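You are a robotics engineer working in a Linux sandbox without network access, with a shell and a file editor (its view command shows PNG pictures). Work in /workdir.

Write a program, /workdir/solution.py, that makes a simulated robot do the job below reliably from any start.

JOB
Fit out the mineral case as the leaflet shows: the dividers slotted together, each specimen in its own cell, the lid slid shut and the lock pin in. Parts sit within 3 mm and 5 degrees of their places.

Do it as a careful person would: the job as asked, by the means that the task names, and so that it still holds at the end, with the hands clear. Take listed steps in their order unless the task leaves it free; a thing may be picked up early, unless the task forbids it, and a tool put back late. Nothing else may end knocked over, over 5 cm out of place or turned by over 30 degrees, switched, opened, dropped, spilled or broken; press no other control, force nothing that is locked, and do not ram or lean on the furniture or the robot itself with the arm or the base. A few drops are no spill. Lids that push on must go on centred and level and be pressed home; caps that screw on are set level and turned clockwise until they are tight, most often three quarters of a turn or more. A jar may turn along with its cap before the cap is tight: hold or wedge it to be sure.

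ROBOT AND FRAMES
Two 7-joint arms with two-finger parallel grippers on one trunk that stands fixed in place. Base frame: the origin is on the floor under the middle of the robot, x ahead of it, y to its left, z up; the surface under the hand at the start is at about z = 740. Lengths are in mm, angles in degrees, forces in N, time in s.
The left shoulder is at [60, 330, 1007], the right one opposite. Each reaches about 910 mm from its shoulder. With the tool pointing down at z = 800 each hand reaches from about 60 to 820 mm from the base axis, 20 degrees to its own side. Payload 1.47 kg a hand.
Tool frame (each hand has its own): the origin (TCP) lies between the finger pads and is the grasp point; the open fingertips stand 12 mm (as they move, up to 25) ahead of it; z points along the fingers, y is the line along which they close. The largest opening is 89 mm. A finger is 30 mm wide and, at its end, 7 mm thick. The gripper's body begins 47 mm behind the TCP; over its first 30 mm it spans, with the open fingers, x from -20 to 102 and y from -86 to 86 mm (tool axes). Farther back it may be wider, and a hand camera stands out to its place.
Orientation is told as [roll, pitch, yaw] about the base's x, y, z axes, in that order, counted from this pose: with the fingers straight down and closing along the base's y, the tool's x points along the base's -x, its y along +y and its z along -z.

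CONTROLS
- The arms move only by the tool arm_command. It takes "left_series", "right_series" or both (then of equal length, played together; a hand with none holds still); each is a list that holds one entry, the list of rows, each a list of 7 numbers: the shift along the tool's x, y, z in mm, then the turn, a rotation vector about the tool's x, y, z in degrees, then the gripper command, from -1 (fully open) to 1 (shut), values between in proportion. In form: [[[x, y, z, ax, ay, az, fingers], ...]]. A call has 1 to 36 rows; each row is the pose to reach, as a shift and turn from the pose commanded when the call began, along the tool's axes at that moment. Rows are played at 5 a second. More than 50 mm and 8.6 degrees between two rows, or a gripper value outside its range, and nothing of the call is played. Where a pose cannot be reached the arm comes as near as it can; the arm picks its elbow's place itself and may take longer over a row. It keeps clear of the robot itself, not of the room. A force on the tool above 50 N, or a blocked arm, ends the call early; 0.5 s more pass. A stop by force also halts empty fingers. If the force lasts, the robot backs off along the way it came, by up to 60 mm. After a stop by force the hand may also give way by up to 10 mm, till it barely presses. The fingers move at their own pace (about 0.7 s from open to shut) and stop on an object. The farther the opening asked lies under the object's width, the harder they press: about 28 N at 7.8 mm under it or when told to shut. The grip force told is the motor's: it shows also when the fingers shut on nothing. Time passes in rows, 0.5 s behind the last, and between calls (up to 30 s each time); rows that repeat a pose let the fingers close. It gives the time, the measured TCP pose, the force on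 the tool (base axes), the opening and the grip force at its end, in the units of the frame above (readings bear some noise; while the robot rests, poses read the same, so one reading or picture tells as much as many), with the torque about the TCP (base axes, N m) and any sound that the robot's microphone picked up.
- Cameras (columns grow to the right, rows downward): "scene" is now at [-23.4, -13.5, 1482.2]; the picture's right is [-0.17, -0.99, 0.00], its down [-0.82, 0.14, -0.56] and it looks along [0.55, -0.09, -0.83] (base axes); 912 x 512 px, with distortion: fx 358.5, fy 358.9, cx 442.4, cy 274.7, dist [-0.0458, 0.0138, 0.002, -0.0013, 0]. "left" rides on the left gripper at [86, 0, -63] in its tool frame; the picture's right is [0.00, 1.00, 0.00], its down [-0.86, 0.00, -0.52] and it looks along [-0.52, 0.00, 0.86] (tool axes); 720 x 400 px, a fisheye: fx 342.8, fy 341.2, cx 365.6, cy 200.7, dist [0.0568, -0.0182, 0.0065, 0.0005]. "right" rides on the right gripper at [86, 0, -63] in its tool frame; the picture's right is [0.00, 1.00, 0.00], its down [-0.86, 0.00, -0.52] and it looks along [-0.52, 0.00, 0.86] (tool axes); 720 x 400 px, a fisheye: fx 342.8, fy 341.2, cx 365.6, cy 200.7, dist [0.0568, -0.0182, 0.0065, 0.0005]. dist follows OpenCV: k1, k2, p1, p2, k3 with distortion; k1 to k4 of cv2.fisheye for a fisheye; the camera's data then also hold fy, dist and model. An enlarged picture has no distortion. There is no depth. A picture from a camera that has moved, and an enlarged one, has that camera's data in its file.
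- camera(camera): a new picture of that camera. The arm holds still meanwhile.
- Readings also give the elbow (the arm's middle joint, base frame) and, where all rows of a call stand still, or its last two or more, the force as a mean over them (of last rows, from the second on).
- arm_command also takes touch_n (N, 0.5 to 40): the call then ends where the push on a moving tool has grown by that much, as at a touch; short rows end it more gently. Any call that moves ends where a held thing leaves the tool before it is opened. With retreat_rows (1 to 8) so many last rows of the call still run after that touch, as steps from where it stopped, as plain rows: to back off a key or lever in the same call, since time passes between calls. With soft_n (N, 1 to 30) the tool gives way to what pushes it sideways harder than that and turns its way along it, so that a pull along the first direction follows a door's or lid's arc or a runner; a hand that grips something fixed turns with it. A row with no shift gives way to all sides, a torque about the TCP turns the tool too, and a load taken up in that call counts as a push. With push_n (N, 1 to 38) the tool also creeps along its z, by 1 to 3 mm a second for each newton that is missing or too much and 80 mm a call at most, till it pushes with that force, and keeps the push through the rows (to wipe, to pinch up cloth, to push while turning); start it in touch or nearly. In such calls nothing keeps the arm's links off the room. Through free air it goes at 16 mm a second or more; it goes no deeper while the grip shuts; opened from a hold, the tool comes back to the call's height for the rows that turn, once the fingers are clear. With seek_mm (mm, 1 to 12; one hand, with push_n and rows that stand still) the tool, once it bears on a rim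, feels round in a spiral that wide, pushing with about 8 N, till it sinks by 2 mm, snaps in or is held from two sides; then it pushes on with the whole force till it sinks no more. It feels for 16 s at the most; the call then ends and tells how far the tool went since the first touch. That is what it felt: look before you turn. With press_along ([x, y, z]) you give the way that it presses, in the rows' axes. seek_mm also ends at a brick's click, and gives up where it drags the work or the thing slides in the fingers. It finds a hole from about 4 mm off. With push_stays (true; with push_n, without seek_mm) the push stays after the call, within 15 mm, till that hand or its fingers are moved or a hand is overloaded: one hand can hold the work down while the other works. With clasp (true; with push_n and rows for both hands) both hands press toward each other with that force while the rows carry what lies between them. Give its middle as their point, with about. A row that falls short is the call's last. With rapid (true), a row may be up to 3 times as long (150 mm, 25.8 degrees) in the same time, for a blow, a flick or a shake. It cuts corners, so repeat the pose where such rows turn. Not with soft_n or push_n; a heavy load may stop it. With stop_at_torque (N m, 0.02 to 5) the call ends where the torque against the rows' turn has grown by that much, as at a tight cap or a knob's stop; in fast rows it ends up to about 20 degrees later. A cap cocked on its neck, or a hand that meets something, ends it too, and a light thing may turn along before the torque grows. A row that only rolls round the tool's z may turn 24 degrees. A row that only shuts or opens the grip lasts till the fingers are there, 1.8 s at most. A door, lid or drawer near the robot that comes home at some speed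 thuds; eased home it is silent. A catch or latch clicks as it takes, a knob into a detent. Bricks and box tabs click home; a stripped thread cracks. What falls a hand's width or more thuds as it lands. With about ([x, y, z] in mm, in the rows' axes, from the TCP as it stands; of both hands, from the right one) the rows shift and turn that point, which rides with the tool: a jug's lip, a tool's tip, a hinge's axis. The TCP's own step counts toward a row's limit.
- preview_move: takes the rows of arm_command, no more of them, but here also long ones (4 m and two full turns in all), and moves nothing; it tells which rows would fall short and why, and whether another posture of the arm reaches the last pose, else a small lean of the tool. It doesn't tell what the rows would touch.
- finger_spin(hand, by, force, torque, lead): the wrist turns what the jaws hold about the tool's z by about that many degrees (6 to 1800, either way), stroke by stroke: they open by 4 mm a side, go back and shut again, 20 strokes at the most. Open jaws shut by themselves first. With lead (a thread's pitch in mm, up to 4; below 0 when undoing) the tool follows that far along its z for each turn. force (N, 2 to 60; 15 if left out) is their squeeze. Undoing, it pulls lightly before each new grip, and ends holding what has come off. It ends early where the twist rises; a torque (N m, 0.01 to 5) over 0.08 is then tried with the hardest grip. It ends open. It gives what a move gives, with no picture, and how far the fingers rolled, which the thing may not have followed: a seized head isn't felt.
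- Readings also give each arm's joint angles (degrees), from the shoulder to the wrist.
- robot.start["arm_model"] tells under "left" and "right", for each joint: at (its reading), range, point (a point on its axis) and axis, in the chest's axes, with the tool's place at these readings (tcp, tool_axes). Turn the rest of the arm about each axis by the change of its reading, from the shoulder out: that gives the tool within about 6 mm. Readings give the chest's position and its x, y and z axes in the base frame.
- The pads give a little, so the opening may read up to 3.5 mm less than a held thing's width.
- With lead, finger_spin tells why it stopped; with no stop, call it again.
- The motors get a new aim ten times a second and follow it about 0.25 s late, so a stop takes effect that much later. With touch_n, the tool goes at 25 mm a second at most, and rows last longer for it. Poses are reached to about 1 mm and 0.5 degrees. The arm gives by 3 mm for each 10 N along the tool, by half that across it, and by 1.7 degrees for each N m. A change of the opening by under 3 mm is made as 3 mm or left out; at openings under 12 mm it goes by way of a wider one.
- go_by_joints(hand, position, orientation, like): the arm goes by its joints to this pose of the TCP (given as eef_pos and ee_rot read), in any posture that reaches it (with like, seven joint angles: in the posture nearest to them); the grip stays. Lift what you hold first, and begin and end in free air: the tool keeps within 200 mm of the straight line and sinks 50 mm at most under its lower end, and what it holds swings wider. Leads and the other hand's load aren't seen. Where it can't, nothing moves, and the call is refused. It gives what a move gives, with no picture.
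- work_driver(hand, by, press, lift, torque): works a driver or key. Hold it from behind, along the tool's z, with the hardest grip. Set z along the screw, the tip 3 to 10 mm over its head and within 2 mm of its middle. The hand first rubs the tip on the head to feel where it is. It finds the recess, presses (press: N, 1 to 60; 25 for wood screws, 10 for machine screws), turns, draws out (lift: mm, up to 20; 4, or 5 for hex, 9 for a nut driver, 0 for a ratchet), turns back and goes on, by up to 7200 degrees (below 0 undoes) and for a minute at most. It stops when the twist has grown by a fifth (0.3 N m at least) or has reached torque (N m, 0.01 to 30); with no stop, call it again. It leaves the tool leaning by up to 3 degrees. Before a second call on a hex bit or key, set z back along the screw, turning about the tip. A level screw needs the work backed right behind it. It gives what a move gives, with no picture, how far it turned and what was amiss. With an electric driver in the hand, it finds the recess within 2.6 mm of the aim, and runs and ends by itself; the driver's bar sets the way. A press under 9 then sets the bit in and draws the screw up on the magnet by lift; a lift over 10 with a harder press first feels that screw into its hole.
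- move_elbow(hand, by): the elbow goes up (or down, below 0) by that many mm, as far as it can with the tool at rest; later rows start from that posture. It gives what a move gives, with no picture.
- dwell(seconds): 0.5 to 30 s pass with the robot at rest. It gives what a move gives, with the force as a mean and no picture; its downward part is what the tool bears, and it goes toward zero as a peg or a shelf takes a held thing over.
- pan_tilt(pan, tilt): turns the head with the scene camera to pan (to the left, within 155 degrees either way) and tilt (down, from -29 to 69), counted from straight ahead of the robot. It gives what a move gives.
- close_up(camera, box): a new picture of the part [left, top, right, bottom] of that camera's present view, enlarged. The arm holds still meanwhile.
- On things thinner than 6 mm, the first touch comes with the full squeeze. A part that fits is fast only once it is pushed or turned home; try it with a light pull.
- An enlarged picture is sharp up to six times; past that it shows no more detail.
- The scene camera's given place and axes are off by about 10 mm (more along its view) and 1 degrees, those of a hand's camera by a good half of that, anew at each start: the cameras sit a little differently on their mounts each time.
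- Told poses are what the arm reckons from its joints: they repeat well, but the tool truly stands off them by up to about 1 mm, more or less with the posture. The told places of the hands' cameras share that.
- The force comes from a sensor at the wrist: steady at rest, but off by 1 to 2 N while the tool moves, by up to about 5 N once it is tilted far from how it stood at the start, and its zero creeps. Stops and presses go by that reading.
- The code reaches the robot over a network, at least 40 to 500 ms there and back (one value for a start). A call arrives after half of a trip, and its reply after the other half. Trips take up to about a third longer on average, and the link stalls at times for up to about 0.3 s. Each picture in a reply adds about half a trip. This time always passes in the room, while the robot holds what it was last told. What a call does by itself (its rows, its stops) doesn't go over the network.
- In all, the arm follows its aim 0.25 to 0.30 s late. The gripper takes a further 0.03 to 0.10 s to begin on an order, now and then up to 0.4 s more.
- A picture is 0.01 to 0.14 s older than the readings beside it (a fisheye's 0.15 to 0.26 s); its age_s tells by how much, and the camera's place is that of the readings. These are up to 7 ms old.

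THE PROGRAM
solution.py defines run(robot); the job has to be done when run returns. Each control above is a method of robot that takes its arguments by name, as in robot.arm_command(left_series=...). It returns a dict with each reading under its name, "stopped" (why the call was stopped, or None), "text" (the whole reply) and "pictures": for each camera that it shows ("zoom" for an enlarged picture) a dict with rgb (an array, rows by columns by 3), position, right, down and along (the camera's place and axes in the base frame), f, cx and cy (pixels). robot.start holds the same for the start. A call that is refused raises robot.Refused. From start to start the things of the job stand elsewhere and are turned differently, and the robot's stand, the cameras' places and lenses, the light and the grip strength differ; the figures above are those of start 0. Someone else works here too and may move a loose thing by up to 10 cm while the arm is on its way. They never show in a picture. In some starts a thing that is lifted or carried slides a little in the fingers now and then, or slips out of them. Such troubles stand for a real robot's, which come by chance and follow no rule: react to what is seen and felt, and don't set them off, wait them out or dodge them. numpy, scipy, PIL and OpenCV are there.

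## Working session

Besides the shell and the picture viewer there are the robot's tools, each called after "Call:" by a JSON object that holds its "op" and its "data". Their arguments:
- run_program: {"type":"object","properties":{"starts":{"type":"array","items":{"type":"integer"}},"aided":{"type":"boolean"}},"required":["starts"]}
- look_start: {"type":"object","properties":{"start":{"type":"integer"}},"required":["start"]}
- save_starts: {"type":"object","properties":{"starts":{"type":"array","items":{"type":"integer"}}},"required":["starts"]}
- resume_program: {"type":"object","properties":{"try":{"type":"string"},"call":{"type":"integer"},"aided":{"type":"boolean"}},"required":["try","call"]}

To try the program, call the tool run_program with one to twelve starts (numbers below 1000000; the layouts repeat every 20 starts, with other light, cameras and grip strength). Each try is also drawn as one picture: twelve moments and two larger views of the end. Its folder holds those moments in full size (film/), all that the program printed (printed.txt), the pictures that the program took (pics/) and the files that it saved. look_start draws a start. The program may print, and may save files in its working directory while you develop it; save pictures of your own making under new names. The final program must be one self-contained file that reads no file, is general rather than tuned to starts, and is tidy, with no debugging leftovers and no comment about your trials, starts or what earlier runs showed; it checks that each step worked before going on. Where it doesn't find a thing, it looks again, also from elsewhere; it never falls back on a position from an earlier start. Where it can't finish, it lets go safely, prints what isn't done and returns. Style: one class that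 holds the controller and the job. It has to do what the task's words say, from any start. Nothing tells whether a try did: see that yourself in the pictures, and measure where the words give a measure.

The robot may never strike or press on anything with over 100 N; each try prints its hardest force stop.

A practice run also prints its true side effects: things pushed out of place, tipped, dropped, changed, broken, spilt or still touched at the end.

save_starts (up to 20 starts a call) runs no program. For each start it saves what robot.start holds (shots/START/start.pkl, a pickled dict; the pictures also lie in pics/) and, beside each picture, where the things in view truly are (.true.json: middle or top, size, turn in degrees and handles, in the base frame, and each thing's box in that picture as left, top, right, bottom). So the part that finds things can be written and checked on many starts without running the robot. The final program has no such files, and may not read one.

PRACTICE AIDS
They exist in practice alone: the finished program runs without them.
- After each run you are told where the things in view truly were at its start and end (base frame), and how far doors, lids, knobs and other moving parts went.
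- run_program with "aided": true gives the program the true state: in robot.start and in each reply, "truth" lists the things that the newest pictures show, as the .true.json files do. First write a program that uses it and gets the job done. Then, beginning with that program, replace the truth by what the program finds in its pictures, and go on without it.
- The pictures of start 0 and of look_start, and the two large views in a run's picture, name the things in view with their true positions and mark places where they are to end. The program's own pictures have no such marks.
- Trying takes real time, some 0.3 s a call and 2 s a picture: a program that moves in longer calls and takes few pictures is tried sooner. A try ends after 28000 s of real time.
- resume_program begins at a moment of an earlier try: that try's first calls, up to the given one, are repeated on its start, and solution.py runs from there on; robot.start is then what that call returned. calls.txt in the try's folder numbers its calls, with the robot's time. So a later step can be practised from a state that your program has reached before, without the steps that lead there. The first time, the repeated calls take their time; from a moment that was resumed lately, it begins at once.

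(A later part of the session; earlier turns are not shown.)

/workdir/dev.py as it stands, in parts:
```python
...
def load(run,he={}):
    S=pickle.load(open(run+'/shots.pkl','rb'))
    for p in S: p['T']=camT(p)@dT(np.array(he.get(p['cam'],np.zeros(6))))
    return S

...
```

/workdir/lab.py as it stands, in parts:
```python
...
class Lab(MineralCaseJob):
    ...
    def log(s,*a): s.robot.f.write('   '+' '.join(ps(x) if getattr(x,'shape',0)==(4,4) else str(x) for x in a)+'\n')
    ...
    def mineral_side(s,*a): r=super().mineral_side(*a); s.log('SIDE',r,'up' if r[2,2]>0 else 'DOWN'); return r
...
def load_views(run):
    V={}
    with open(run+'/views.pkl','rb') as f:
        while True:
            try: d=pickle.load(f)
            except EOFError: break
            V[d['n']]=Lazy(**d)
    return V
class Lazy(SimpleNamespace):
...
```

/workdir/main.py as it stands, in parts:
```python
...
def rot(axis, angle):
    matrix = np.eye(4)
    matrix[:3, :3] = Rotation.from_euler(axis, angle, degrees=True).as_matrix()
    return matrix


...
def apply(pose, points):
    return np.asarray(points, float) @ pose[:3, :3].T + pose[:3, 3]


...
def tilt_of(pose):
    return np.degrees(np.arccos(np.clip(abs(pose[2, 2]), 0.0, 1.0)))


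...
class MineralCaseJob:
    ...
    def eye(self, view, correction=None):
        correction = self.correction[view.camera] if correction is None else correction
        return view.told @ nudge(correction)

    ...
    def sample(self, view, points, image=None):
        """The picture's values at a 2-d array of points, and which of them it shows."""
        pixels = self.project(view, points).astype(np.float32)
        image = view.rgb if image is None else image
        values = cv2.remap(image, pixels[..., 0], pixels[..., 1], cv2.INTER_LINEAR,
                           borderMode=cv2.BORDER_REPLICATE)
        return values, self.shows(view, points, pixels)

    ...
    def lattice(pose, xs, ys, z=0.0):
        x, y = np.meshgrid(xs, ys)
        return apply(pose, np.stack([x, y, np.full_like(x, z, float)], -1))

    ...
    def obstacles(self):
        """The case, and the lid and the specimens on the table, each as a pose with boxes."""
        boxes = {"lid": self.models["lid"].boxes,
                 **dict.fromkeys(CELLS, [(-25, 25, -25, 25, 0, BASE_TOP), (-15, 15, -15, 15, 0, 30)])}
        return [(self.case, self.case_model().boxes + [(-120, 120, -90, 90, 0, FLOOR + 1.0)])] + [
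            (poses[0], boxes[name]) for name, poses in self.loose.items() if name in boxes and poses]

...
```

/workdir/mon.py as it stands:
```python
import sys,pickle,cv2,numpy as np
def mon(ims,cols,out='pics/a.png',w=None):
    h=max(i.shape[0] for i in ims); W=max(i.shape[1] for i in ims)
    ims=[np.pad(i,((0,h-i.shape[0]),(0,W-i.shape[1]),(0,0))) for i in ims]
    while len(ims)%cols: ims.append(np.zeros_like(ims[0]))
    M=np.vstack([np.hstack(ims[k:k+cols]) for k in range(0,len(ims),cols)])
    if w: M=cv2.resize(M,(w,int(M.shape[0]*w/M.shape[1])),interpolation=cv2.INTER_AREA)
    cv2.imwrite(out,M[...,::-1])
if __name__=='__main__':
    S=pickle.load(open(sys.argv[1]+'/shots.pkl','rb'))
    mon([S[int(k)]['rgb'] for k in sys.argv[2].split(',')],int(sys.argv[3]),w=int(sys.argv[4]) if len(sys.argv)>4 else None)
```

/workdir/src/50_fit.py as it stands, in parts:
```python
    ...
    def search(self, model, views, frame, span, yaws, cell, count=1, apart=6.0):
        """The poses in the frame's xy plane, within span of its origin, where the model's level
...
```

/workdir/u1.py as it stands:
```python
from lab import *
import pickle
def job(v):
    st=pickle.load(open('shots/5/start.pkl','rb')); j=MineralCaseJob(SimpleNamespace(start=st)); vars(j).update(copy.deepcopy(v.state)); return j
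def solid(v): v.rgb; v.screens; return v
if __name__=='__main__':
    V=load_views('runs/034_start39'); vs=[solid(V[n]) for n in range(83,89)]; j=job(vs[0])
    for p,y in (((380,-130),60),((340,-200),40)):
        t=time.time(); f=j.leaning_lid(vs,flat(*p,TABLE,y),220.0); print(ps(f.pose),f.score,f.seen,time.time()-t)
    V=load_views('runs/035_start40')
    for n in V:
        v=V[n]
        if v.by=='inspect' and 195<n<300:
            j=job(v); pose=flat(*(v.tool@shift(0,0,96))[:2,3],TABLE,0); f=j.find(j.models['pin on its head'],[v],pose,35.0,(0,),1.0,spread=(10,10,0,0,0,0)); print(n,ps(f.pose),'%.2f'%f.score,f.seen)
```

View /workdir/pics/a.png

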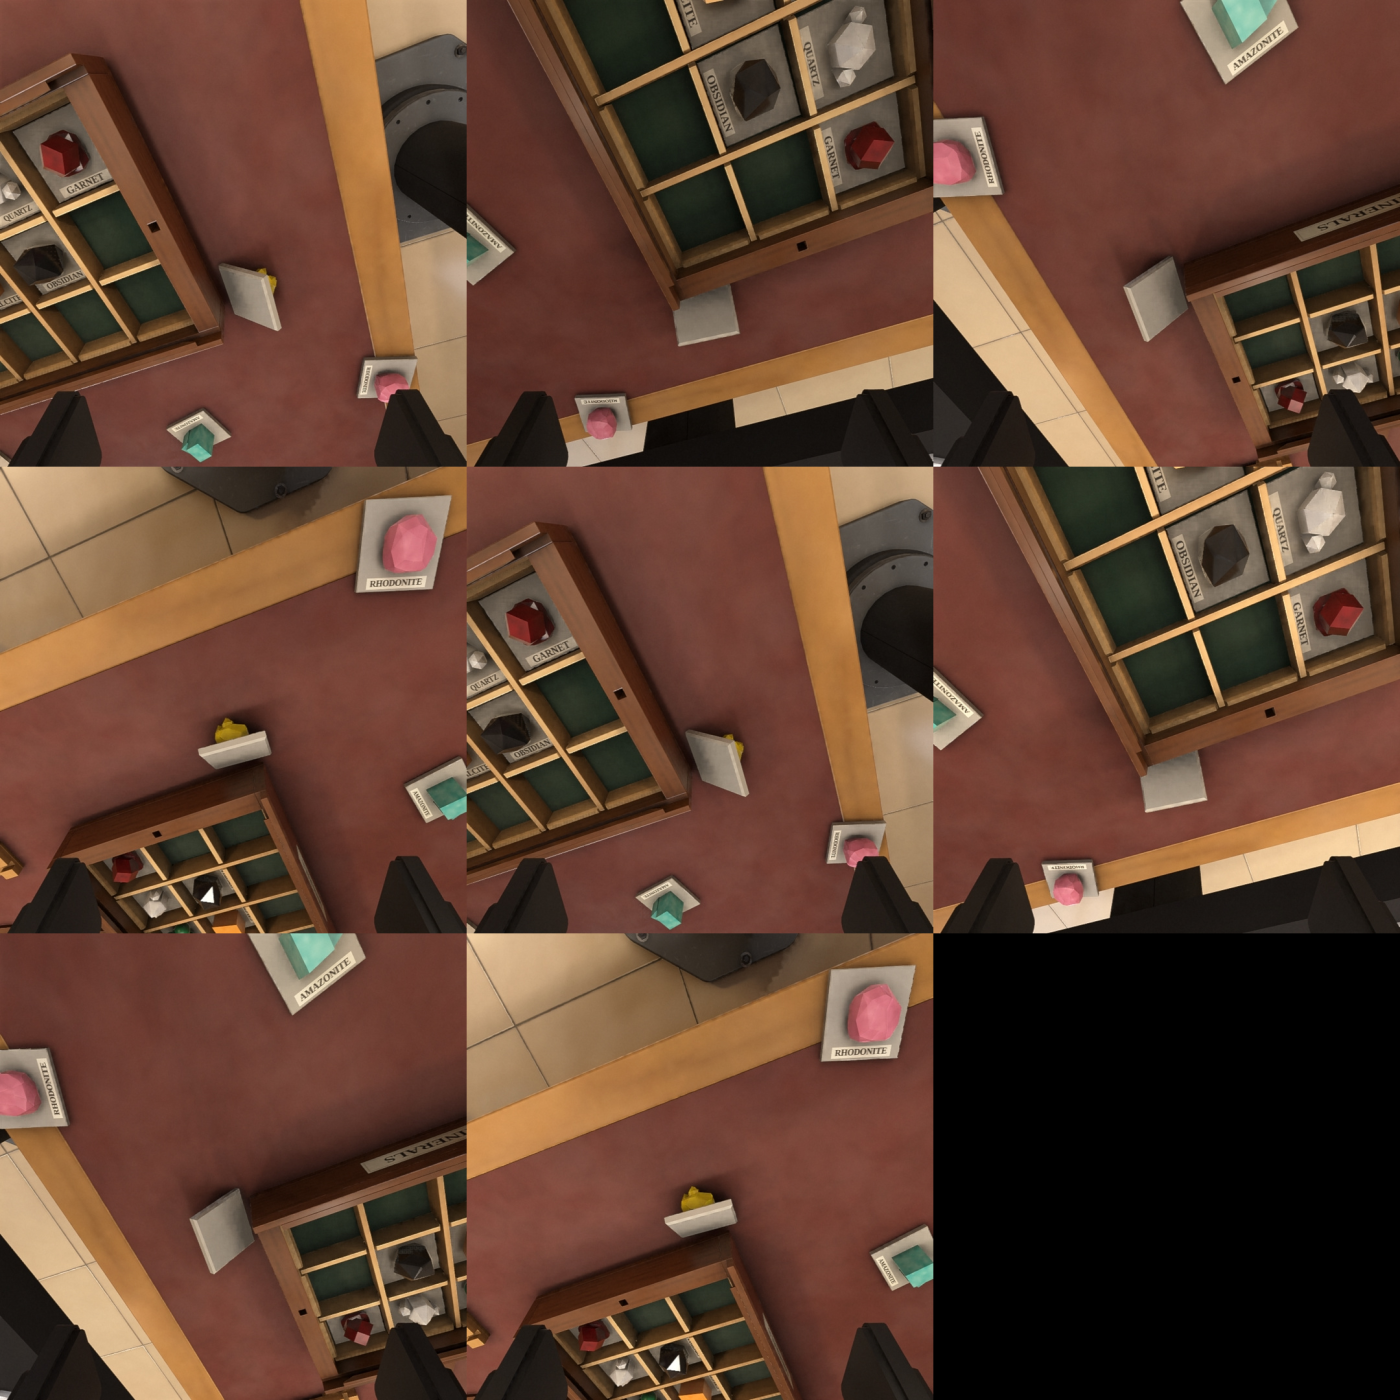

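```bash
cd /workdir && cat > w1.py <<'EOF'
from lab import *
import glob,re
out=[]
for d in sorted(glob.glob('runs/*')):
    try: L=open(d+'/log.txt').read().split('\n')
    except: continue
    idx=[i for i,l in enumerate(L) if 'SIDE' in l]
    if not idx: continue
    V=load_views(d)
    for i in idx:
        k=i
        while 'ROAM' not in L[k]: k-=1
        fs=re.findall(r'([\d.]+)/\d+ \[([^\]]*)\] \[([^\]]*)\];',L[k])
        if i-k-1>=len(fs): continue
        sc,p,e=fs[i-k-1]
        m=re.search(r'SIDE \(([-\d.]+) ([-\d.]+) ([-\d.]+)',L[i]); down='DOWN' in L[i]
        P=rot('xyz',[float(x) for x in e.split()]); P=P@rot('x',180*(P[2,2]<0))
        P[:3,3]=np.array([float(x) for x in m.groups()])+P[:3,2]*(-4 if down else 4)
        last=max(int(m.group(1)) for l in L[:k] if (m:=re.match(r'#(\d+) close_up',l)))
        ns=[n for n in V if last-12<n<=last and V[n].camera!='scene']
        name=V[last].step[1][0] if V[last].step and V[last].step[1] else None
        out.append(dict(run=d[5:],name=name,plate=P,down=down,views=[{k:x for k,x in vars(V[n]).items() if k not in('rgb','tone')} for n in ns],n=last))
pickle.dump(out,open('sides.pkl','wb'))
print(len(out))
EOF
python3 w1.py; cat > w2.py <<'EOF'
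from u1 import *
from mon import mon
def cases():
    for c in pickle.load(open('sides.pkl','rb')):
        vs=[solid(Lazy(**v)) for v in c['views']]; j=job(vs[0])
        if isinstance(j.seated,list): j.seated=len(j.seated)
        j.loose[c['name']]=[]
        for v in vs: v.screens=v.screens[:1]+j.obstacles()
        yield c,j,vs
if __name__=='__main__':
    ims=[]
    for k,(c,j,vs) in enumerate(cases()):
        P=c['plate']; view=max(vs,key=lambda v:apply(inv(P),j.eye(v)[:3,3])[2])
        rgb,sh=j.sample(view,j.lattice(P,np.arange(-35,35,0.5),-np.arange(-35,35,0.5),2.0))
        im=(rgb*(0.4+0.6*sh[...,None])).astype(np.uint8).copy(); cv2.putText(im,'%d %s %d'%(k,'D' if j.mineral_side(vs,P)[2,2]<0 else 'u',tilt_of(P)),(2,14),0,0.5,(0,255,255),1); ims.append(im)
    mon(ims,10)
EOF
python3 w2.py
```

```text
Traceback (most recent call last):
  File "/workdir/w1.py", line 9, in <module>
    V=load_views(d)
  File "/workdir/lab.py", line 84, in load_views
    with open(run+'/views.pkl','rb') as f:
         ~~~~^^^^^^^^^^^^^^^^^^^^^^^
FileNotFoundError: [Errno 2] No such file or directory: 'runs/028_start39/views.pkl'
Traceback (most recent call last):
  File "/workdir/w2.py", line 12, in <module>
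    for k,(c,j,vs) in enumerate(cases()):
                      ~~~~~~~~~^^^^^^^^^
  File "/workdir/w2.py", line 4, in cases
    for c in pickle.load(open('sides.pkl','rb')):
                         ~~~~^^^^^^^^^^^^^^^^^^
FileNotFoundError: [Errno 2] No such file or directory: 'sides.pkl'
```

View /workdir/pics/a.png

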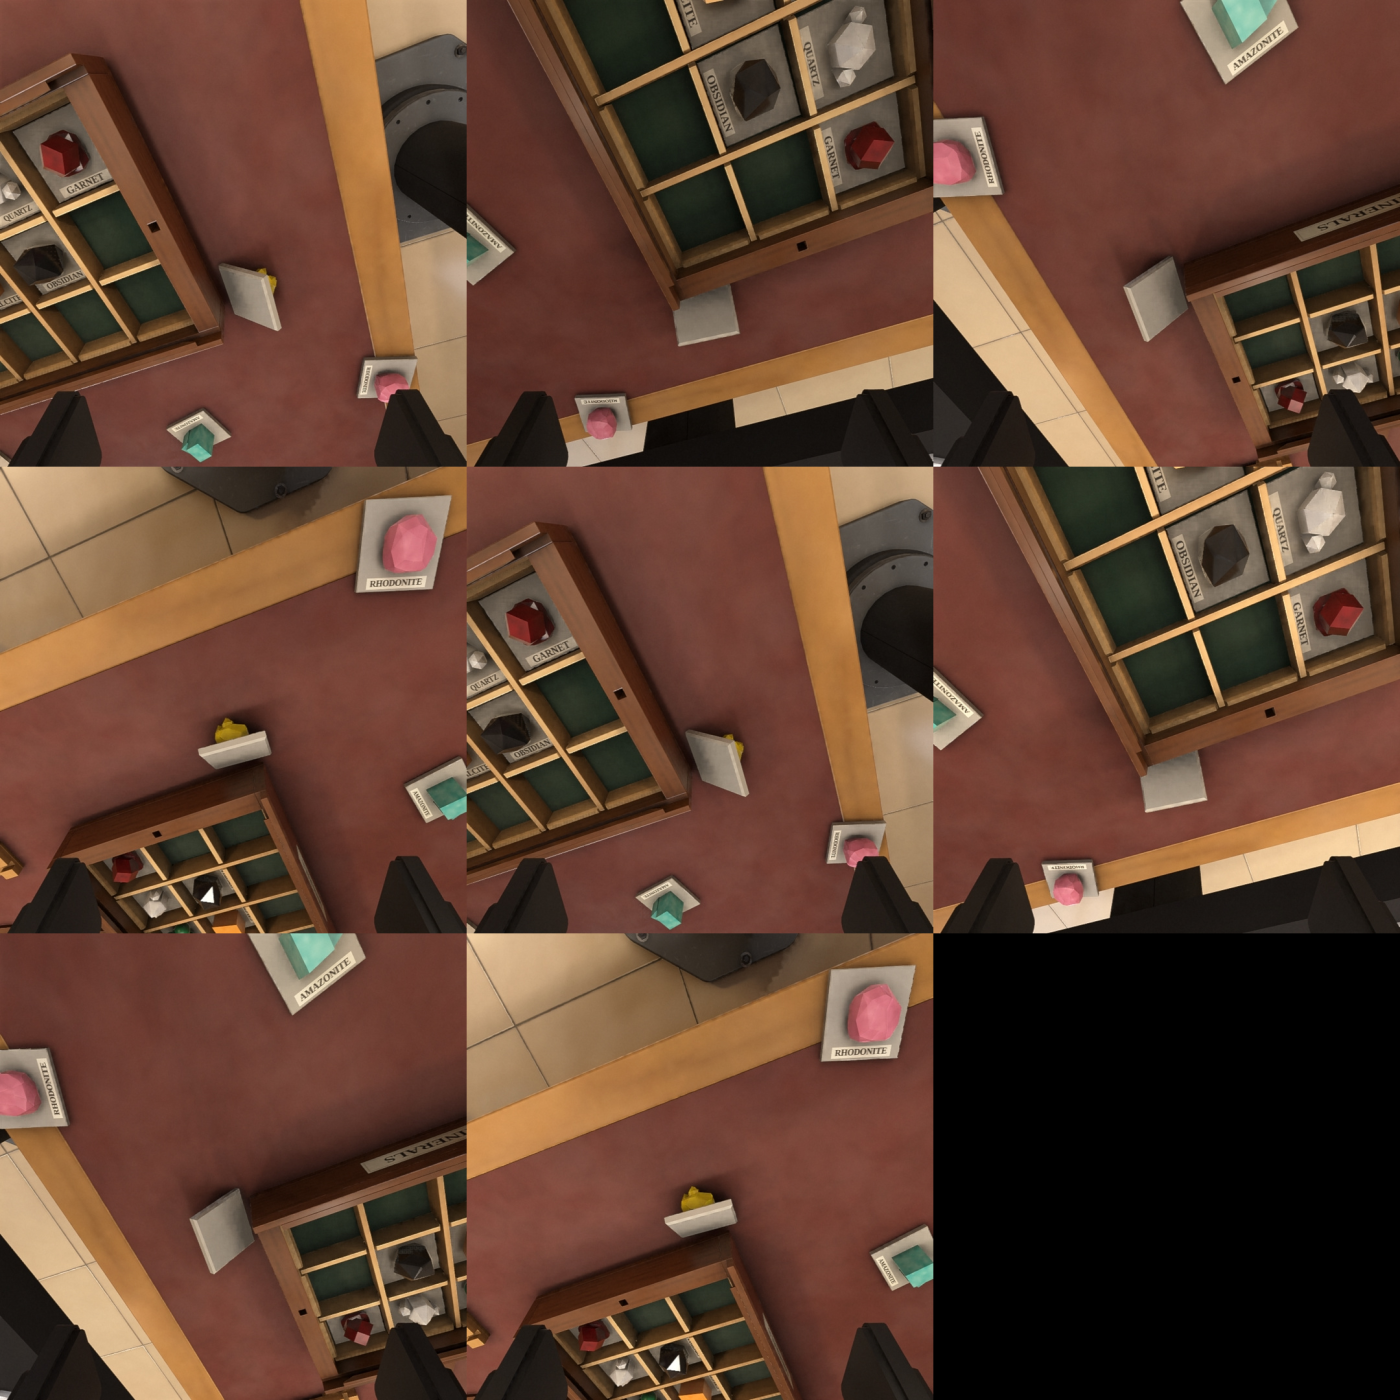

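```bash
cd /workdir && sed -i "s|    if not idx: continue|    if not idx or not os.path.exists(d+'/views.pkl'): continue|" w1.py && python3 w1.py && python3 w2.py && echo ok
```

```text
36
ok
```

View /workdir/pics/a.png

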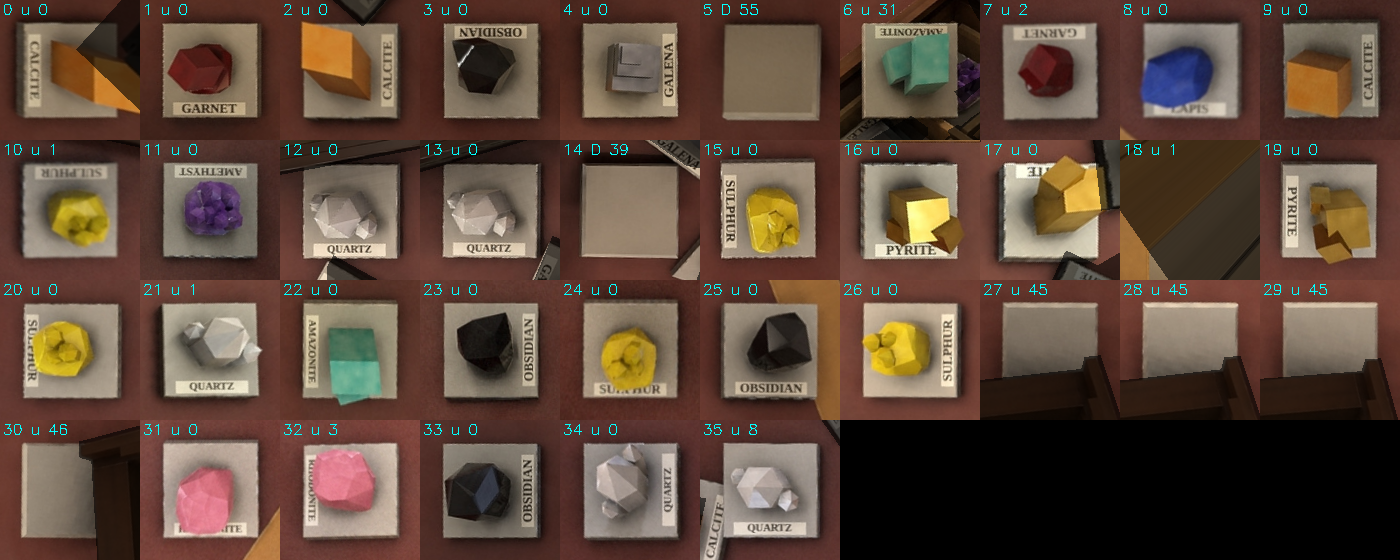

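```bash
cd /workdir && cat > w3.py <<'EOF'
from w2 import *
out=[]
for k,(c,j,vs) in enumerate(cases()):
    P=c['plate']; ch=[]
    for view in vs:
        eye=apply(inv(P),j.eye(view)[:3,3])
        if eye[2]>0.4*norm(eye):
            tone,sh=j.sample(view,j.lattice(P,*[np.arange(-19.0,20.0)]*2,2.0),np.log(view.tone))
            ch+=list(norm(np.concatenate(np.gradient(tone,axis=(0,1)),-1),axis=-1)[ndimage.binary_erosion(sh,iterations=2,border_value=1)])
    out.append('%d:%d %s'%(k,len(ch),(1000*np.percentile(ch or [0],[80,90])).round().astype(int)))
print('; '.join(out))
EOF
python3 w3.py
```

```text
0:5538 [112 163]; 1:6084 [199 331]; 2:6084 [111 163]; 3:6084 [192 323]; 4:6084 [139 221]; 5:3042 [7 9]; 6:6084 [ 98 141]; 7:6084 [184 305]; 8:6084 [121 187]; 9:6084 [116 167]; 10:5952 [156 204]; 11:6084 [144 192]; 12:4931 [111 153]; 13:5370 [113 158]; 14:6084 [ 8 10]; 15:6084 [177 239]; 16:6084 [137 212]; 17:6058 [139 218]; 18:1972 [6 8]; 19:6084 [153 229]; 20:6084 [165 218]; 21:6084 [101 138]; 22:6084 [113 170]; 23:6084 [199 340]; 24:6084 [167 219]; 25:6084 [198 336]; 26:6084 [162 218]; 27:4126 [25 32]; 28:4133 [26 34]; 29:4149 [26 34]; 30:4136 [25 32]; 31:6084 [ 88 118]; 32:6084 [ 90 120]; 33:6084 [217 360]; 34:6084 [ 97 133]; 35:6084 [100 138]
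```

```bash
cd /workdir && python3 -c "
import pickle
for k,c in enumerate(pickle.load(open('sides.pkl','rb'))):
    if k in(17,18,19): print(k,c['run'],c['name'],c['n'],c['plate'][:3,3].round())
"; grep -h -A3 "ROAM" runs/041_start60/log.txt | cut -c1-200 | head -12
```

```text
17 031_start51 pyrite 259 [416. 211. 744.]
18 031_start51 pyrite 259 [279. 464. 745.]
19 041_start60 pyrite 167 [629. 146. 744.]
   ROAM [611. 171. 740.] 0.82/400 [629. 146. 744.] [-1.  0. 70.];
   SIDE (629.4 146.1 740.3 | yaw -19.82 tilt 0.7) up
#168 t357.4  left=19 -> [630.1, 148.3, 842.2] [0.1, 0.0, 160.5] F[0.1, 0.0, 0.4]  gap 45.6 q[28, 33, -13, 94, 9, 54, -7]  
#170 close_up left
--
   ROAM [ 658. -120.  740.] 0.97/400 [ 660. -120.  744.] [  -0.   -0. -106.];
   SIDE (659.7 -119.7 739.7 | yaw -106.37 tilt 0.4) up
#360 t718.0  right=4 -> [660.7, -121.8, 841.5] [-0.1, 0.1, -16.4] F[-0.5, -0.1, 0.6]  gap 46.4 q[-15, 52, 52, 79, -42, 69, -122]  
#362 close_up right
```

```bash
cd /workdir && grep -E "^#(484|485|488|489|590|591|594|685|686) " runs/042_start72/log.txt | sed -E 's/F\[[^]]*\]//' | cut -c1-250; grep -c "near the robot" runs/04[12]*/log.txt | grep -v ":0"; cat drop.py
```

```text
#484 t929.0  right=25 -> [361.6, -161.4, 840.1] [2.1, 24.7, 176.7]   gap 58.0 q[-14, -31, 62, 167, 26, 16, 27]  
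#485 t932.8  right=16 touch_n=5.0 -> [387.0, -165.2, 785.6] [2.2, 24.7, 176.8]   gap 58.0 q[-52, -19, 95, 165, 15, -2, 34]  
#488 t937.9  right=8 -> [356.4, -71.3, 800.8] [0.5, 49.6, 175.8]   gap 46.8 q[-34, -52, 111, 161, 30, -4, 63]  
#489 t940.3  right=10 touch_n=4.0 -> [376.9, -72.6, 785.2] [0.5, 49.6, 175.8]   gap 46.8 q[-43, -52, 117, 159, 28, -10, 63] STOP stopped in row 9 (right hand): the force on the tool changed by as much as was asked; the commanded pose now lies on the 
#590 t1114.5  right=25 -> [361.9, -168.5, 840.4] [-2.0, 24.6, 175.4]   gap 58.4 q[-10, -30, 58, 169, 35, 12, 18]  
#591 t1118.4  right=15 touch_n=5.0 -> [386.5, -167.8, 785.7] [-2.0, 24.6, 175.6]   gap 58.4 q[-54, -15, 93, 167, 13, -7, 33]  
#594 t1123.8  right=8 -> [357.2, -72.1, 801.3] [0.0, 49.8, 176.6]   gap 47.2 q[-34, -52, 106, 164, 7, -7, 80]  
#685 t1277.1  right=25 -> [362.6, -166.3, 840.0] [-2.3, 24.2, 175.3]   gap 58.0 q[-10, -29, 56, 169, 32, 12, 20]  
#686 t1280.6  right=15 touch_n=5.0 -> [381.4, -166.0, 799.2] [-2.7, 24.1, 175.3]   gap 58.0 q[-38, -16, 82, 167, 31, -2, 19] STOP stopped in row 13 (right hand): the arm was blocked (arm near the robot's body); the commanded pose is now the measured 
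runs/042_start72/log.txt:1
from lab import *
class Drop(Lab):
    """opens the fingers part way through a carry"""
    drop_at=None
    def carry(s,hand,pose):
        if s.armed(hand): s.drop_at=s.rng.uniform(*s.window)
        return super().carry(hand,pose)
    def armed(s,hand): return False
    window=(0,1)
    def play(s,hand,poses,gap=None,**o):
        if s.drop_at is None: return super().play(hand,poses,gap,**o)
        k=int(s.drop_at*len(poses)) if s.drop_at<1 else int(s.drop_at); s.drop_at=None
        k=min(k,len(poses)-1); batch=(poses+[poses[-1]]*5)[:k+5][:36]; org=inv(s.aim[hand]); f=1-2*(s.gap(hand)+12)/FULL_GAP
        rows=[[*map(float,step_of(org@p)),1.0 if i<k else f] for i,p in enumerate(batch)]
        s.log('DROP at row',k,'of',len(poses),batch[k]); s.dropped=batch[k]
        s.robot.arm_command(**{hand+'_series':[rows]})
        s.reading=s.robot.arm_command(**{hand+'_series':[[[0,0,0,0,0,0,1.0]]*4]}); s.reading['stopped']='the held thing left the tool'; s.aim[hand]=s.told_pose(hand); return False
class Collect(Drop):
    def __init__(s,robot,mode):
        super().__init__(robot); s.rng=np.random.default_rng(int(robot.start['right_eef_pos'][0]*10)); s.mode=mode; s.want=False
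    def armed(s,hand): w=s.want and s.load is not None; s.want=False; return w
    def attempt(s,step,*a):
        n=step.__name__
        if s.mode=='div' and n not in('prepare','seat_divider'): return False
        p={'seat_divider':0.8 if s.mode=='div' else 0,'place_specimen':0.75,'slide_lid':1,'lock_lid':0}.get(n,0)
        if s.rng.uniform()>=p: return super().attempt(step,*a)
        s.step=(n,a); s.want=True; s.dropped=None; s.log('===== drop',n,a,s.robot.n)
        try: step(*a)
        except RuntimeError as e:
            hand=s.active; s.let_go()
            if s.dropped is not None: s.views_round(s.slips[s.sought])
            if n=='place_specimen': s.loose.pop(a[0],None)
        return n!='slide_lid'
class Rescue(Drop):
    """drops each part once with probability p and lets the job recover"""
    def __init__(s,robot,p,last=None,window=(0,1)):
        super().__init__(robot); s.rng=np.random.default_rng(int(robot.start['right_eef_pos'][0]*10)+1); s.p=p; s.want=False; s.last=last; s.window=window; s.over=False
    def armed(s,hand):
        w=s.want and s.load is not None
        if w: s.want=False
        return w
    def attempt(s,step,*a):
        n=step.__name__
        if s.over and n!=s.last: return False
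        s.over=n==s.last
        s.want=s.rng.uniform()<s.p.get(n,0); return super().attempt(step,*a)
class Once(Drop):
    """drops at the given rows, one for each step that follows; stops after n steps"""
    def __init__(s,robot,rows,n): super().__init__(robot); s.rng=np.random.default_rng(0); s.rows=list(rows); s.left=n; s.want=False
    def armed(s,hand):
        w=s.want and s.load is not None
        if w: s.want=False
        return w
    def attempt(s,step,*a):
        if not (s.skip and s.skip!=(step.__name__,a)):
            if s.left==0: return False
            s.left-=1; r=s.rows.pop(0) if s.rows else None; s.want=r is not None; s.window=(r,r)
        return super().attempt(step,*a)
class Mid(Once):
    """resumes just after a loss"""
    def lost(s,hand,name,origin): s.pending=(hand,name,origin); return s
    def _fire(s):
        p=vars(s).pop('pending',None)
        if p:
            s.active,s.sought=p[:2]; s.load=SimpleNamespace(origin=tool_at(*p[2]),opening=46.0); s.grip[p[0]]=0.0; s.aim={h:s.told_pose(h) for h in SHOULDER}
            raise RuntimeError('lost')
    def bring_case(s,*a): s._fire(); return super().bring_case(*a)
class Again(Drop):
    """drops n times in each of the named steps"""
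    def __init__(s,robot,counts,window=(0.15,0.95),seed=0): super().__init__(robot); s.rng=np.random.default_rng(seed); s.counts=dict(counts); s.window=window; s.fresh=None
    def armed(s,hand):
        n=s.step[0]
        if s.load is None or s.counts.get(n,0)<=0 or s.rng.uniform()<0.3: return False
        s.counts[n]-=1; return True
    def leaning_lid(s,*a):
        s.depth+=1; t=time.time()
        try: r=super().leaning_lid(*a)
        finally: s.depth-=1
        s.log('LEAN',r.pose,'%.2f/%d %.0fs'%(r.score,r.seen,time.time()-t)); return r
Mid.lock_lid=lambda s: (s._fire(), MineralCaseJob.lock_lid(s))[1]
Mid.lock_lid.__name__='lock_lid'
def which(robot,cands):
    """the (run, call) whose clock matches"""
    def clock(run,call): return float(open(f'/workdir/runs/{run}/calls.txt').read().split('\n')[call-1].split()[1])
    return min(cands,key=lambda c:abs(clock(*c[:2])-robot.start['clock']))
```

```bash
cd /workdir && cat > lq <<'EOF'
#!/bin/bash
W=${W:-175} ./lg $1 "$2" 900 | grep -v "close_up scene\|go_by_joints\|camera scene\|find survey\|SURVEY\|pick_specimen\|track sunk\|left 0.0" | sed -E 's/ STOP (r[0-9]+) dF.*/ \1dF/; s/t[0-9]+\.[0-9]  //' | head -$3
EOF
chmod +x lq; ./lq 042_start73 "garnet'," 32
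```

```text
   ===== place_specimen ('garnet',) after call 246 real 610
#247 right=10 -> [783.6, -48.5, 833.3] [0.1, 29.5, -164.1] F[-0.7, 0.5, 0.0]  gap 46.1  
#249 close_up right
   find inspect (817.9 -37.7 740.4 | yaw -74.12 tilt 0.0) moved [ 0.1  0.6  0.4  0.   0.  -0.1] score 1.00/152
   relay garnet right (816.0 -38.2 778.3 | yaw -164.12 tilt 30.0) {}
#250 right=17 touch_n=5.0 -> [806.7, -41.8, 795.9] [0.3, 29.9, -164.1] F[-0.8, 0.5, 0.1]  gap 46.1 r14dF
   feel grasp left 20.2
#251 right=3 -> [805.4, -41.9, 795.8] [-0.1, 30.1, -164.3] F[-0.9, 0.5, 0.1]  gap 46.1  
#252 right=5 -> [776.9, -50.6, 847.9] [-0.1, 30.2, -164.3] F[-0.7, 0.6, 0.5]  gap 46.1  
#253 right=11 -> [398.3, -332.5, 996.1] [-0.6, 0.6, -179.9] F[-0.2, 0.8, 0.5]  gap 46.1  
#264 right=13 -> [783.7, -46.9, 834.5] [-0.2, 29.7, -164.2] F[-0.3, -0.1, 0.4]  gap 46.1  
#266 close_up right
   find inspect (817.7 -37.7 740.5 | yaw -74.14 tilt 0.0) moved [ 0.1  0.5  0.5  0.   0.  -0.2] score 1.00/152
   relay garnet right (815.8 -38.2 778.5 | yaw -164.14 tilt 30.0) {}
#267 right=17 touch_n=5.0 -> [807.4, -41.0, 792.8] [0.0, 30.2, -164.1] F[-0.6, 0.4, 0.3]  gap 46.1 r15dF
   feel grasp left 16.8
#268 right=3 -> [807.6, -41.0, 793.0] [0.0, 30.2, -164.1] F[-0.7, 0.5, 0.4]  gap 46.1  
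#269 right=5 -> [778.3, -49.6, 844.3] [0.0, 30.2, -164.2] F[-0.9, 0.2, -0.1]  gap 46.1  
#270 right=12 -> [399.8, -329.6, 1000.3] [-0.3, 0.1, -180.0] F[0.0, 0.4, 0.4]  gap 46.1  
#281 right=13 -> [784.3, -47.1, 832.7] [0.2, 29.9, -164.1] F[-0.3, 0.4, -0.2]  gap 46.1  
#283 close_up right
   find inspect (817.8 -37.4 740.5 | yaw -74.09 tilt 0.0) moved [-0.1  0.7  0.5  0.   0.  -0. ] score 1.00/152
   relay garnet right (815.9 -38.0 778.4 | yaw -164.09 tilt 30.0) {}
#284 right=16 touch_n=5.0 -> [815.4, -39.2, 777.8] [0.5, 29.8, -164.1] F[-1.4, 0.8, 0.5]  gap 46.1  
#285 right=3 -> [815.5, -39.3, 778.3] [-0.1, 30.0, -164.4] F[-0.5, 0.7, 0.2]  gap 27.1  
#286 right=4 -> [814.8, -39.4, 802.7] [-0.1, 30.0, -164.4] F[-0.4, 0.3, -0.2]  gap 27.1  
#287 right=21 -> [410.0, -308.2, 815.7] [-0.1, 29.9, -164.4] F[-0.5, 0.9, -0.7]  gap 27.1  
#288 right=10 touch_n=4.0 -> [428.3, -303.2, 784.2] [-0.1, 30.0, -164.3] F[-0.6, -0.1, -0.2]  gap 27.1  
#289 right=4 touch_n=3.0 -> [431.8, -301.9, 777.1] [-0.3, 30.0, -164.4] F[-0.4, 0.5, -0.1]  gap 26.9 r4dF
   feel set_down left 2.2
#290 right=3 -> [431.6, -302.1, 777.1] [-0.2, 30.0, -164.4] F[-0.6, 0.5, -0.1]  gap 46.3  
#291 right=5 -> [402.8, -310.7, 829.0] [-0.1, 30.2, -164.2] F[-0.7, 0.2, -0.2]  gap 46.3  
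```

```bash
cd /workdir && grep -E "^#(247|250|264|267|281|284) " runs/042_start73/log.txt | grep -o "^#[0-9]*\|q\[[^]]*\]" | paste - -; grep -B3 -A1 "^#.*\(seat_div\|xxxx\)" runs/042_start79/log.txt | head -0;  ./lq 042_start79 "seat_divider .4" 22
```

```text
#247	q[18, 53, 5, 72, -14, 26, 15]
#250	q[18, 62, 5, 61, -14, 27, 15]
#264	q[19, 52, 4, 72, -12, 26, 14]
#267	q[19, 63, 4, 61, -12, 27, 14]
#281	q[19, 53, 4, 72, -13, 26, 15]
#284	q[20, 67, 4, 55, -12, 29, 13]
   ===== seat_divider (4,) after call 158 real 570
#159 right=29 -> [337.5, -318.7, 929.8] [0.0, -0.1, 54.9] F[0.2, 0.5, 0.0]  gap 88.8  
#161 close_up right
#162 right=12 -> [406.4, -305.5, 929.8] [0.2, -0.2, 144.5] F[0.1, 0.8, 0.0]  gap 88.8  
#164 close_up right
#165 right=12 -> [394.7, -237.0, 930.4] [0.2, -0.1, -125.1] F[0.1, 0.6, 0.2]  gap 88.8  
#167 close_up right
#168 right=12 -> [325.4, -249.3, 930.3] [0.2, 0.3, -35.1] F[0.1, 0.6, 0.2]  gap 88.8  
#170 close_up right
   ROAM [ 366. -278.  740.] 0.74/503 [ 393. -279.  742.] [  0.   0. 175.]; 0.66/278 [ 260. -151.  775.] [-91.   0.  91.]; 0.58/403 [ 317. -439.  749.] [14.  0. -3.];
#171 right=20 -> [399.9, -278.3, 825.3] [0.0, 0.2, 174.3] F[0.1, 0.7, 0.5]  gap 32.0  
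#172 right=17 touch_n=5.0 -> [400.1, -278.5, 807.9] [-0.1, 0.2, 174.4] F[0.4, 0.1, 0.9]  gap 32.0 r7dF
   feel grasp left 48.8
#173 right=3 -> [400.1, -278.5, 807.9] [0.0, 0.2, 174.3] F[0.4, 0.4, 0.4]  gap 32.0  
#174 right=5 -> [399.6, -278.6, 868.0] [-0.1, 0.0, 174.4] F[0.0, 0.8, 0.4]  gap 32.0  
#175 right=4 -> [399.8, -330.2, 1000.3] [0.2, -0.4, 180.0] F[0.1, 0.4, 0.1]  gap 32.0  
#193 right=2 -> [366.3, -277.7, 959.4] [0.4, -0.1, -170.5] F[0.2, 0.5, 0.1]  gap 88.8  
#195 camera right
#196 right=5 -> [514.0, -157.9, 960.9] [-0.2, 0.1, -159.2] F[0.2, 0.4, 0.3]  gap 88.8  
#198 camera right
#199 right=9 -> [420.0, -549.4, 960.9] [0.2, 0.0, 148.6] F[0.2, 0.4, 0.3]  gap 88.8  
#201 camera right
```

```bash
cd /workdir && grep "ROAM" runs/042_start79/log.txt | cut -c1-200; W=150 ./lq 042_start79 "galena'," 50
```

```text
   ROAM [ 366. -278.  740.] 0.94/498 [ 288. -377.  757.] [-90.  -0. -93.]; 0.91/519 [ 347. -381.  757.] [-90.  -0. -93.]; 0.75/499 [ 394. -279.  742.] [ -0.   0. 175.];
   ROAM [ 366. -278.  740.] 0.85/466 [ 286. -376.  757.] [-91.  -0. -93.]; 0.72/503 [ 394. -279.  742.] [  0.   0. 175.]; 0.67/276 [ 260. -149.  775.] [89. -0. 91.];
   ROAM [ 366. -278.  740.] 0.74/503 [ 393. -279.  742.] [  0.   0. 175.]; 0.66/278 [ 260. -151.  775.] [-91.   0.  91.]; 0.58/403 [ 317. -439.  749.] [14.  0. -3.];
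   ROAM [ 366. -278.  740.] 0.73/504 [ 393. -279.  742.] [ -0.   0. 175.];
   ===== place_specimen ('galena',) after call 474 real 1251
#475 left=11 -> [400.1, 329.5, 999.6] [0.1, 0.1, -179.9] F[0.8, 1.0, -0.5]  gap 29.6  
#479 right=10 -> [333.4, 19.1, 844.1] [-0.1, 0.2, -129.4] F[-0.2, 0.6, 0.2]  gap 46.1  
#481 close_up right
   find inspect (334.9 15.7 740.2 | yaw 50.47 tilt 0.0) moved [-3.   0.3  0.2  0.   0.  -0.2] score 0.88/130
#482 right=17 touch_n=5.0 -> [333.5, 16.1, 777.3] [0.0, 0.2, -129.4] F[-0.2, 0.4, 0.3]  gap 46.1  
#483 right=3 -> [332.9, 16.2, 777.3] [-0.2, 0.1, -129.4] F[0.5, 0.3, 0.1]  gap 22.1  
#484 right=3 -> [332.9, 15.7, 791.9] [-0.2, 0.1, -129.4] F[0.1, 0.5, -0.7]  gap 22.1  
#486 close_up right
#487 right=20 -> [396.2, -110.9, 835.5] [0.3, 0.2, -3.6] F[0.2, 0.7, -0.7]  gap 22.1  
#489 close_up right
   held moved [ 0.2  0.   0.2 -0.  -0.  -0.2]
#490 right=1 -> [396.2, -108.5, 832.8] [-0.2, 0.2, -3.1] F[0.6, 0.4, -0.2]  gap 22.1  
#491 right=7 touch_n=4.0 -> [396.5, -109.4, 808.8] [-0.2, 0.2, -3.1] F[-0.2, 0.1, -0.2]  gap 19.2  
#492 right=7 touch_n=3.0 -> [396.6, -108.4, 802.0] [-0.1, 0.2, -3.0] F[0.8, 1.6, -0.3]  gap 19.2 r7dF
   feel place_specimen left 3.8
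#493 right=4 -> [395.5, -110.3, 836.0] [0.0, -0.1, -3.7] F[0.2, 0.1, -0.2]  gap 19.2  
#495 close_up right
   held moved [ 3.6 -0.4 -0.5  0.  -0.   0.8]
#496 right=1 -> [399.9, -109.5, 832.8] [0.0, -0.1, -3.7] F[0.2, 0.6, -0.5]  gap 19.2  
#497 right=6 touch_n=4.0 -> [400.2, -108.8, 816.2] [0.0, -0.2, -3.7] F[0.1, 0.4, 0.5]  gap 19.2 r6dF
   feel place_specimen left 7.4
#498 right=12 touch_n=3.0 -> [400.3, -108.8, 816.3] [0.0, -0.2, -3.7] F[0.1, 0.4, 0.7]  gap 19.2 r3dF
   feel place_specimen left 17.4
#499 right=4 -> [399.1, -110.5, 835.7] [0.1, 0.3, -4.1] F[0.1, 0.7, -0.2]  gap 19.2  
#501 close_up right
   held moved [ 0.7 -0.2  0.6  0.  -0.   0.1]
#502 right=1 -> [401.5, -109.3, 832.6] [0.1, 0.3, -4.1] F[0.6, 0.6, -0.2]  gap 19.2  
#503 right=7 touch_n=4.0 -> [401.8, -109.1, 816.2] [0.1, 0.3, -4.1] F[-0.2, 0.7, 1.0]  gap 19.2 r7dF
   feel place_specimen left 8.0
#504 right=12 touch_n=3.0 -> [401.7, -109.3, 816.1] [0.3, 0.2, -4.0] F[0.1, 1.0, 0.8]  gap 19.2 r3dF
   feel place_specimen left 17.8
#505 right=19 -> [333.6, 17.2, 821.3] [0.3, 0.2, -129.8] F[0.0, 0.8, -0.4]  gap 19.2  
#506 right=10 touch_n=4.0 -> [334.4, 16.5, 789.8] [0.3, 0.2, -129.8] F[0.4, 0.4, 0.6]  gap 19.2 r10dF
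   feel set_down left 4.7
#507 right=6 touch_n=3.0 -> [334.0, 16.7, 789.8] [0.3, 0.2, -129.8] F[0.4, 0.2, 1.1]  gap 19.2 r3dF
   feel set_down left 14.6
#508 right=3 -> [334.0, 16.7, 789.8] [0.3, 0.1, -129.8] F[0.6, 0.8, 0.2]  gap 46.1  
#509 right=5 -> [333.3, 17.0, 849.8] [0.3, 0.2, -129.7] F[-0.2, 0.1, -0.1]  gap 46.1  
#510 right=9 -> [401.0, -328.5, 1000.5] [0.2, -0.5, 179.9] F[0.2, 0.5, 0.0]  gap 46.1  
#521 right=10 -> [334.3, 19.7, 841.0] [-0.2, -0.2, -126.2] F[0.2, 0.6, 0.3]  gap 46.1  
#523 close_up right
   find inspect (336.4 17.0 740.3 | yaw 53.91 tilt 0.0) moved [-1.8  0.4  0.3  0.   0.   0. ] score 1.00/129
#524 right=16 touch_n=5.0 -> [335.3, 18.3, 776.6] [-0.2, -0.2, -125.8] F[0.1, 0.5, 0.4]  gap 46.1  
#525 right=3 -> [335.4, 18.4, 776.6] [-0.2, -0.1, -125.8] F[0.2, 0.5, 0.4]  gap 0.0  
   TROUBLE the fingers missed it
#526 right=3 -> [335.4, 18.4, 776.6] [-0.2, -0.1, -125.8] F[0.2, 0.5, 0.3]  gap 8.0  
#527 right=5 -> [334.9, 18.1, 837.0] [-0.2, -0.1, -125.8] F[0.2, 0.6, 0.3]  gap 8.0  
#528 right=10 -> [401.5, -329.0, 998.9] [0.1, 0.2, -179.7] F[0.2, 0.4, 0.3]  gap 8.0  
#539 right=12 -> [322.3, 108.6, 840.6] [0.2, -0.3, -130.4] F[-0.1, 0.3, 0.2]  gap 46.1  
```

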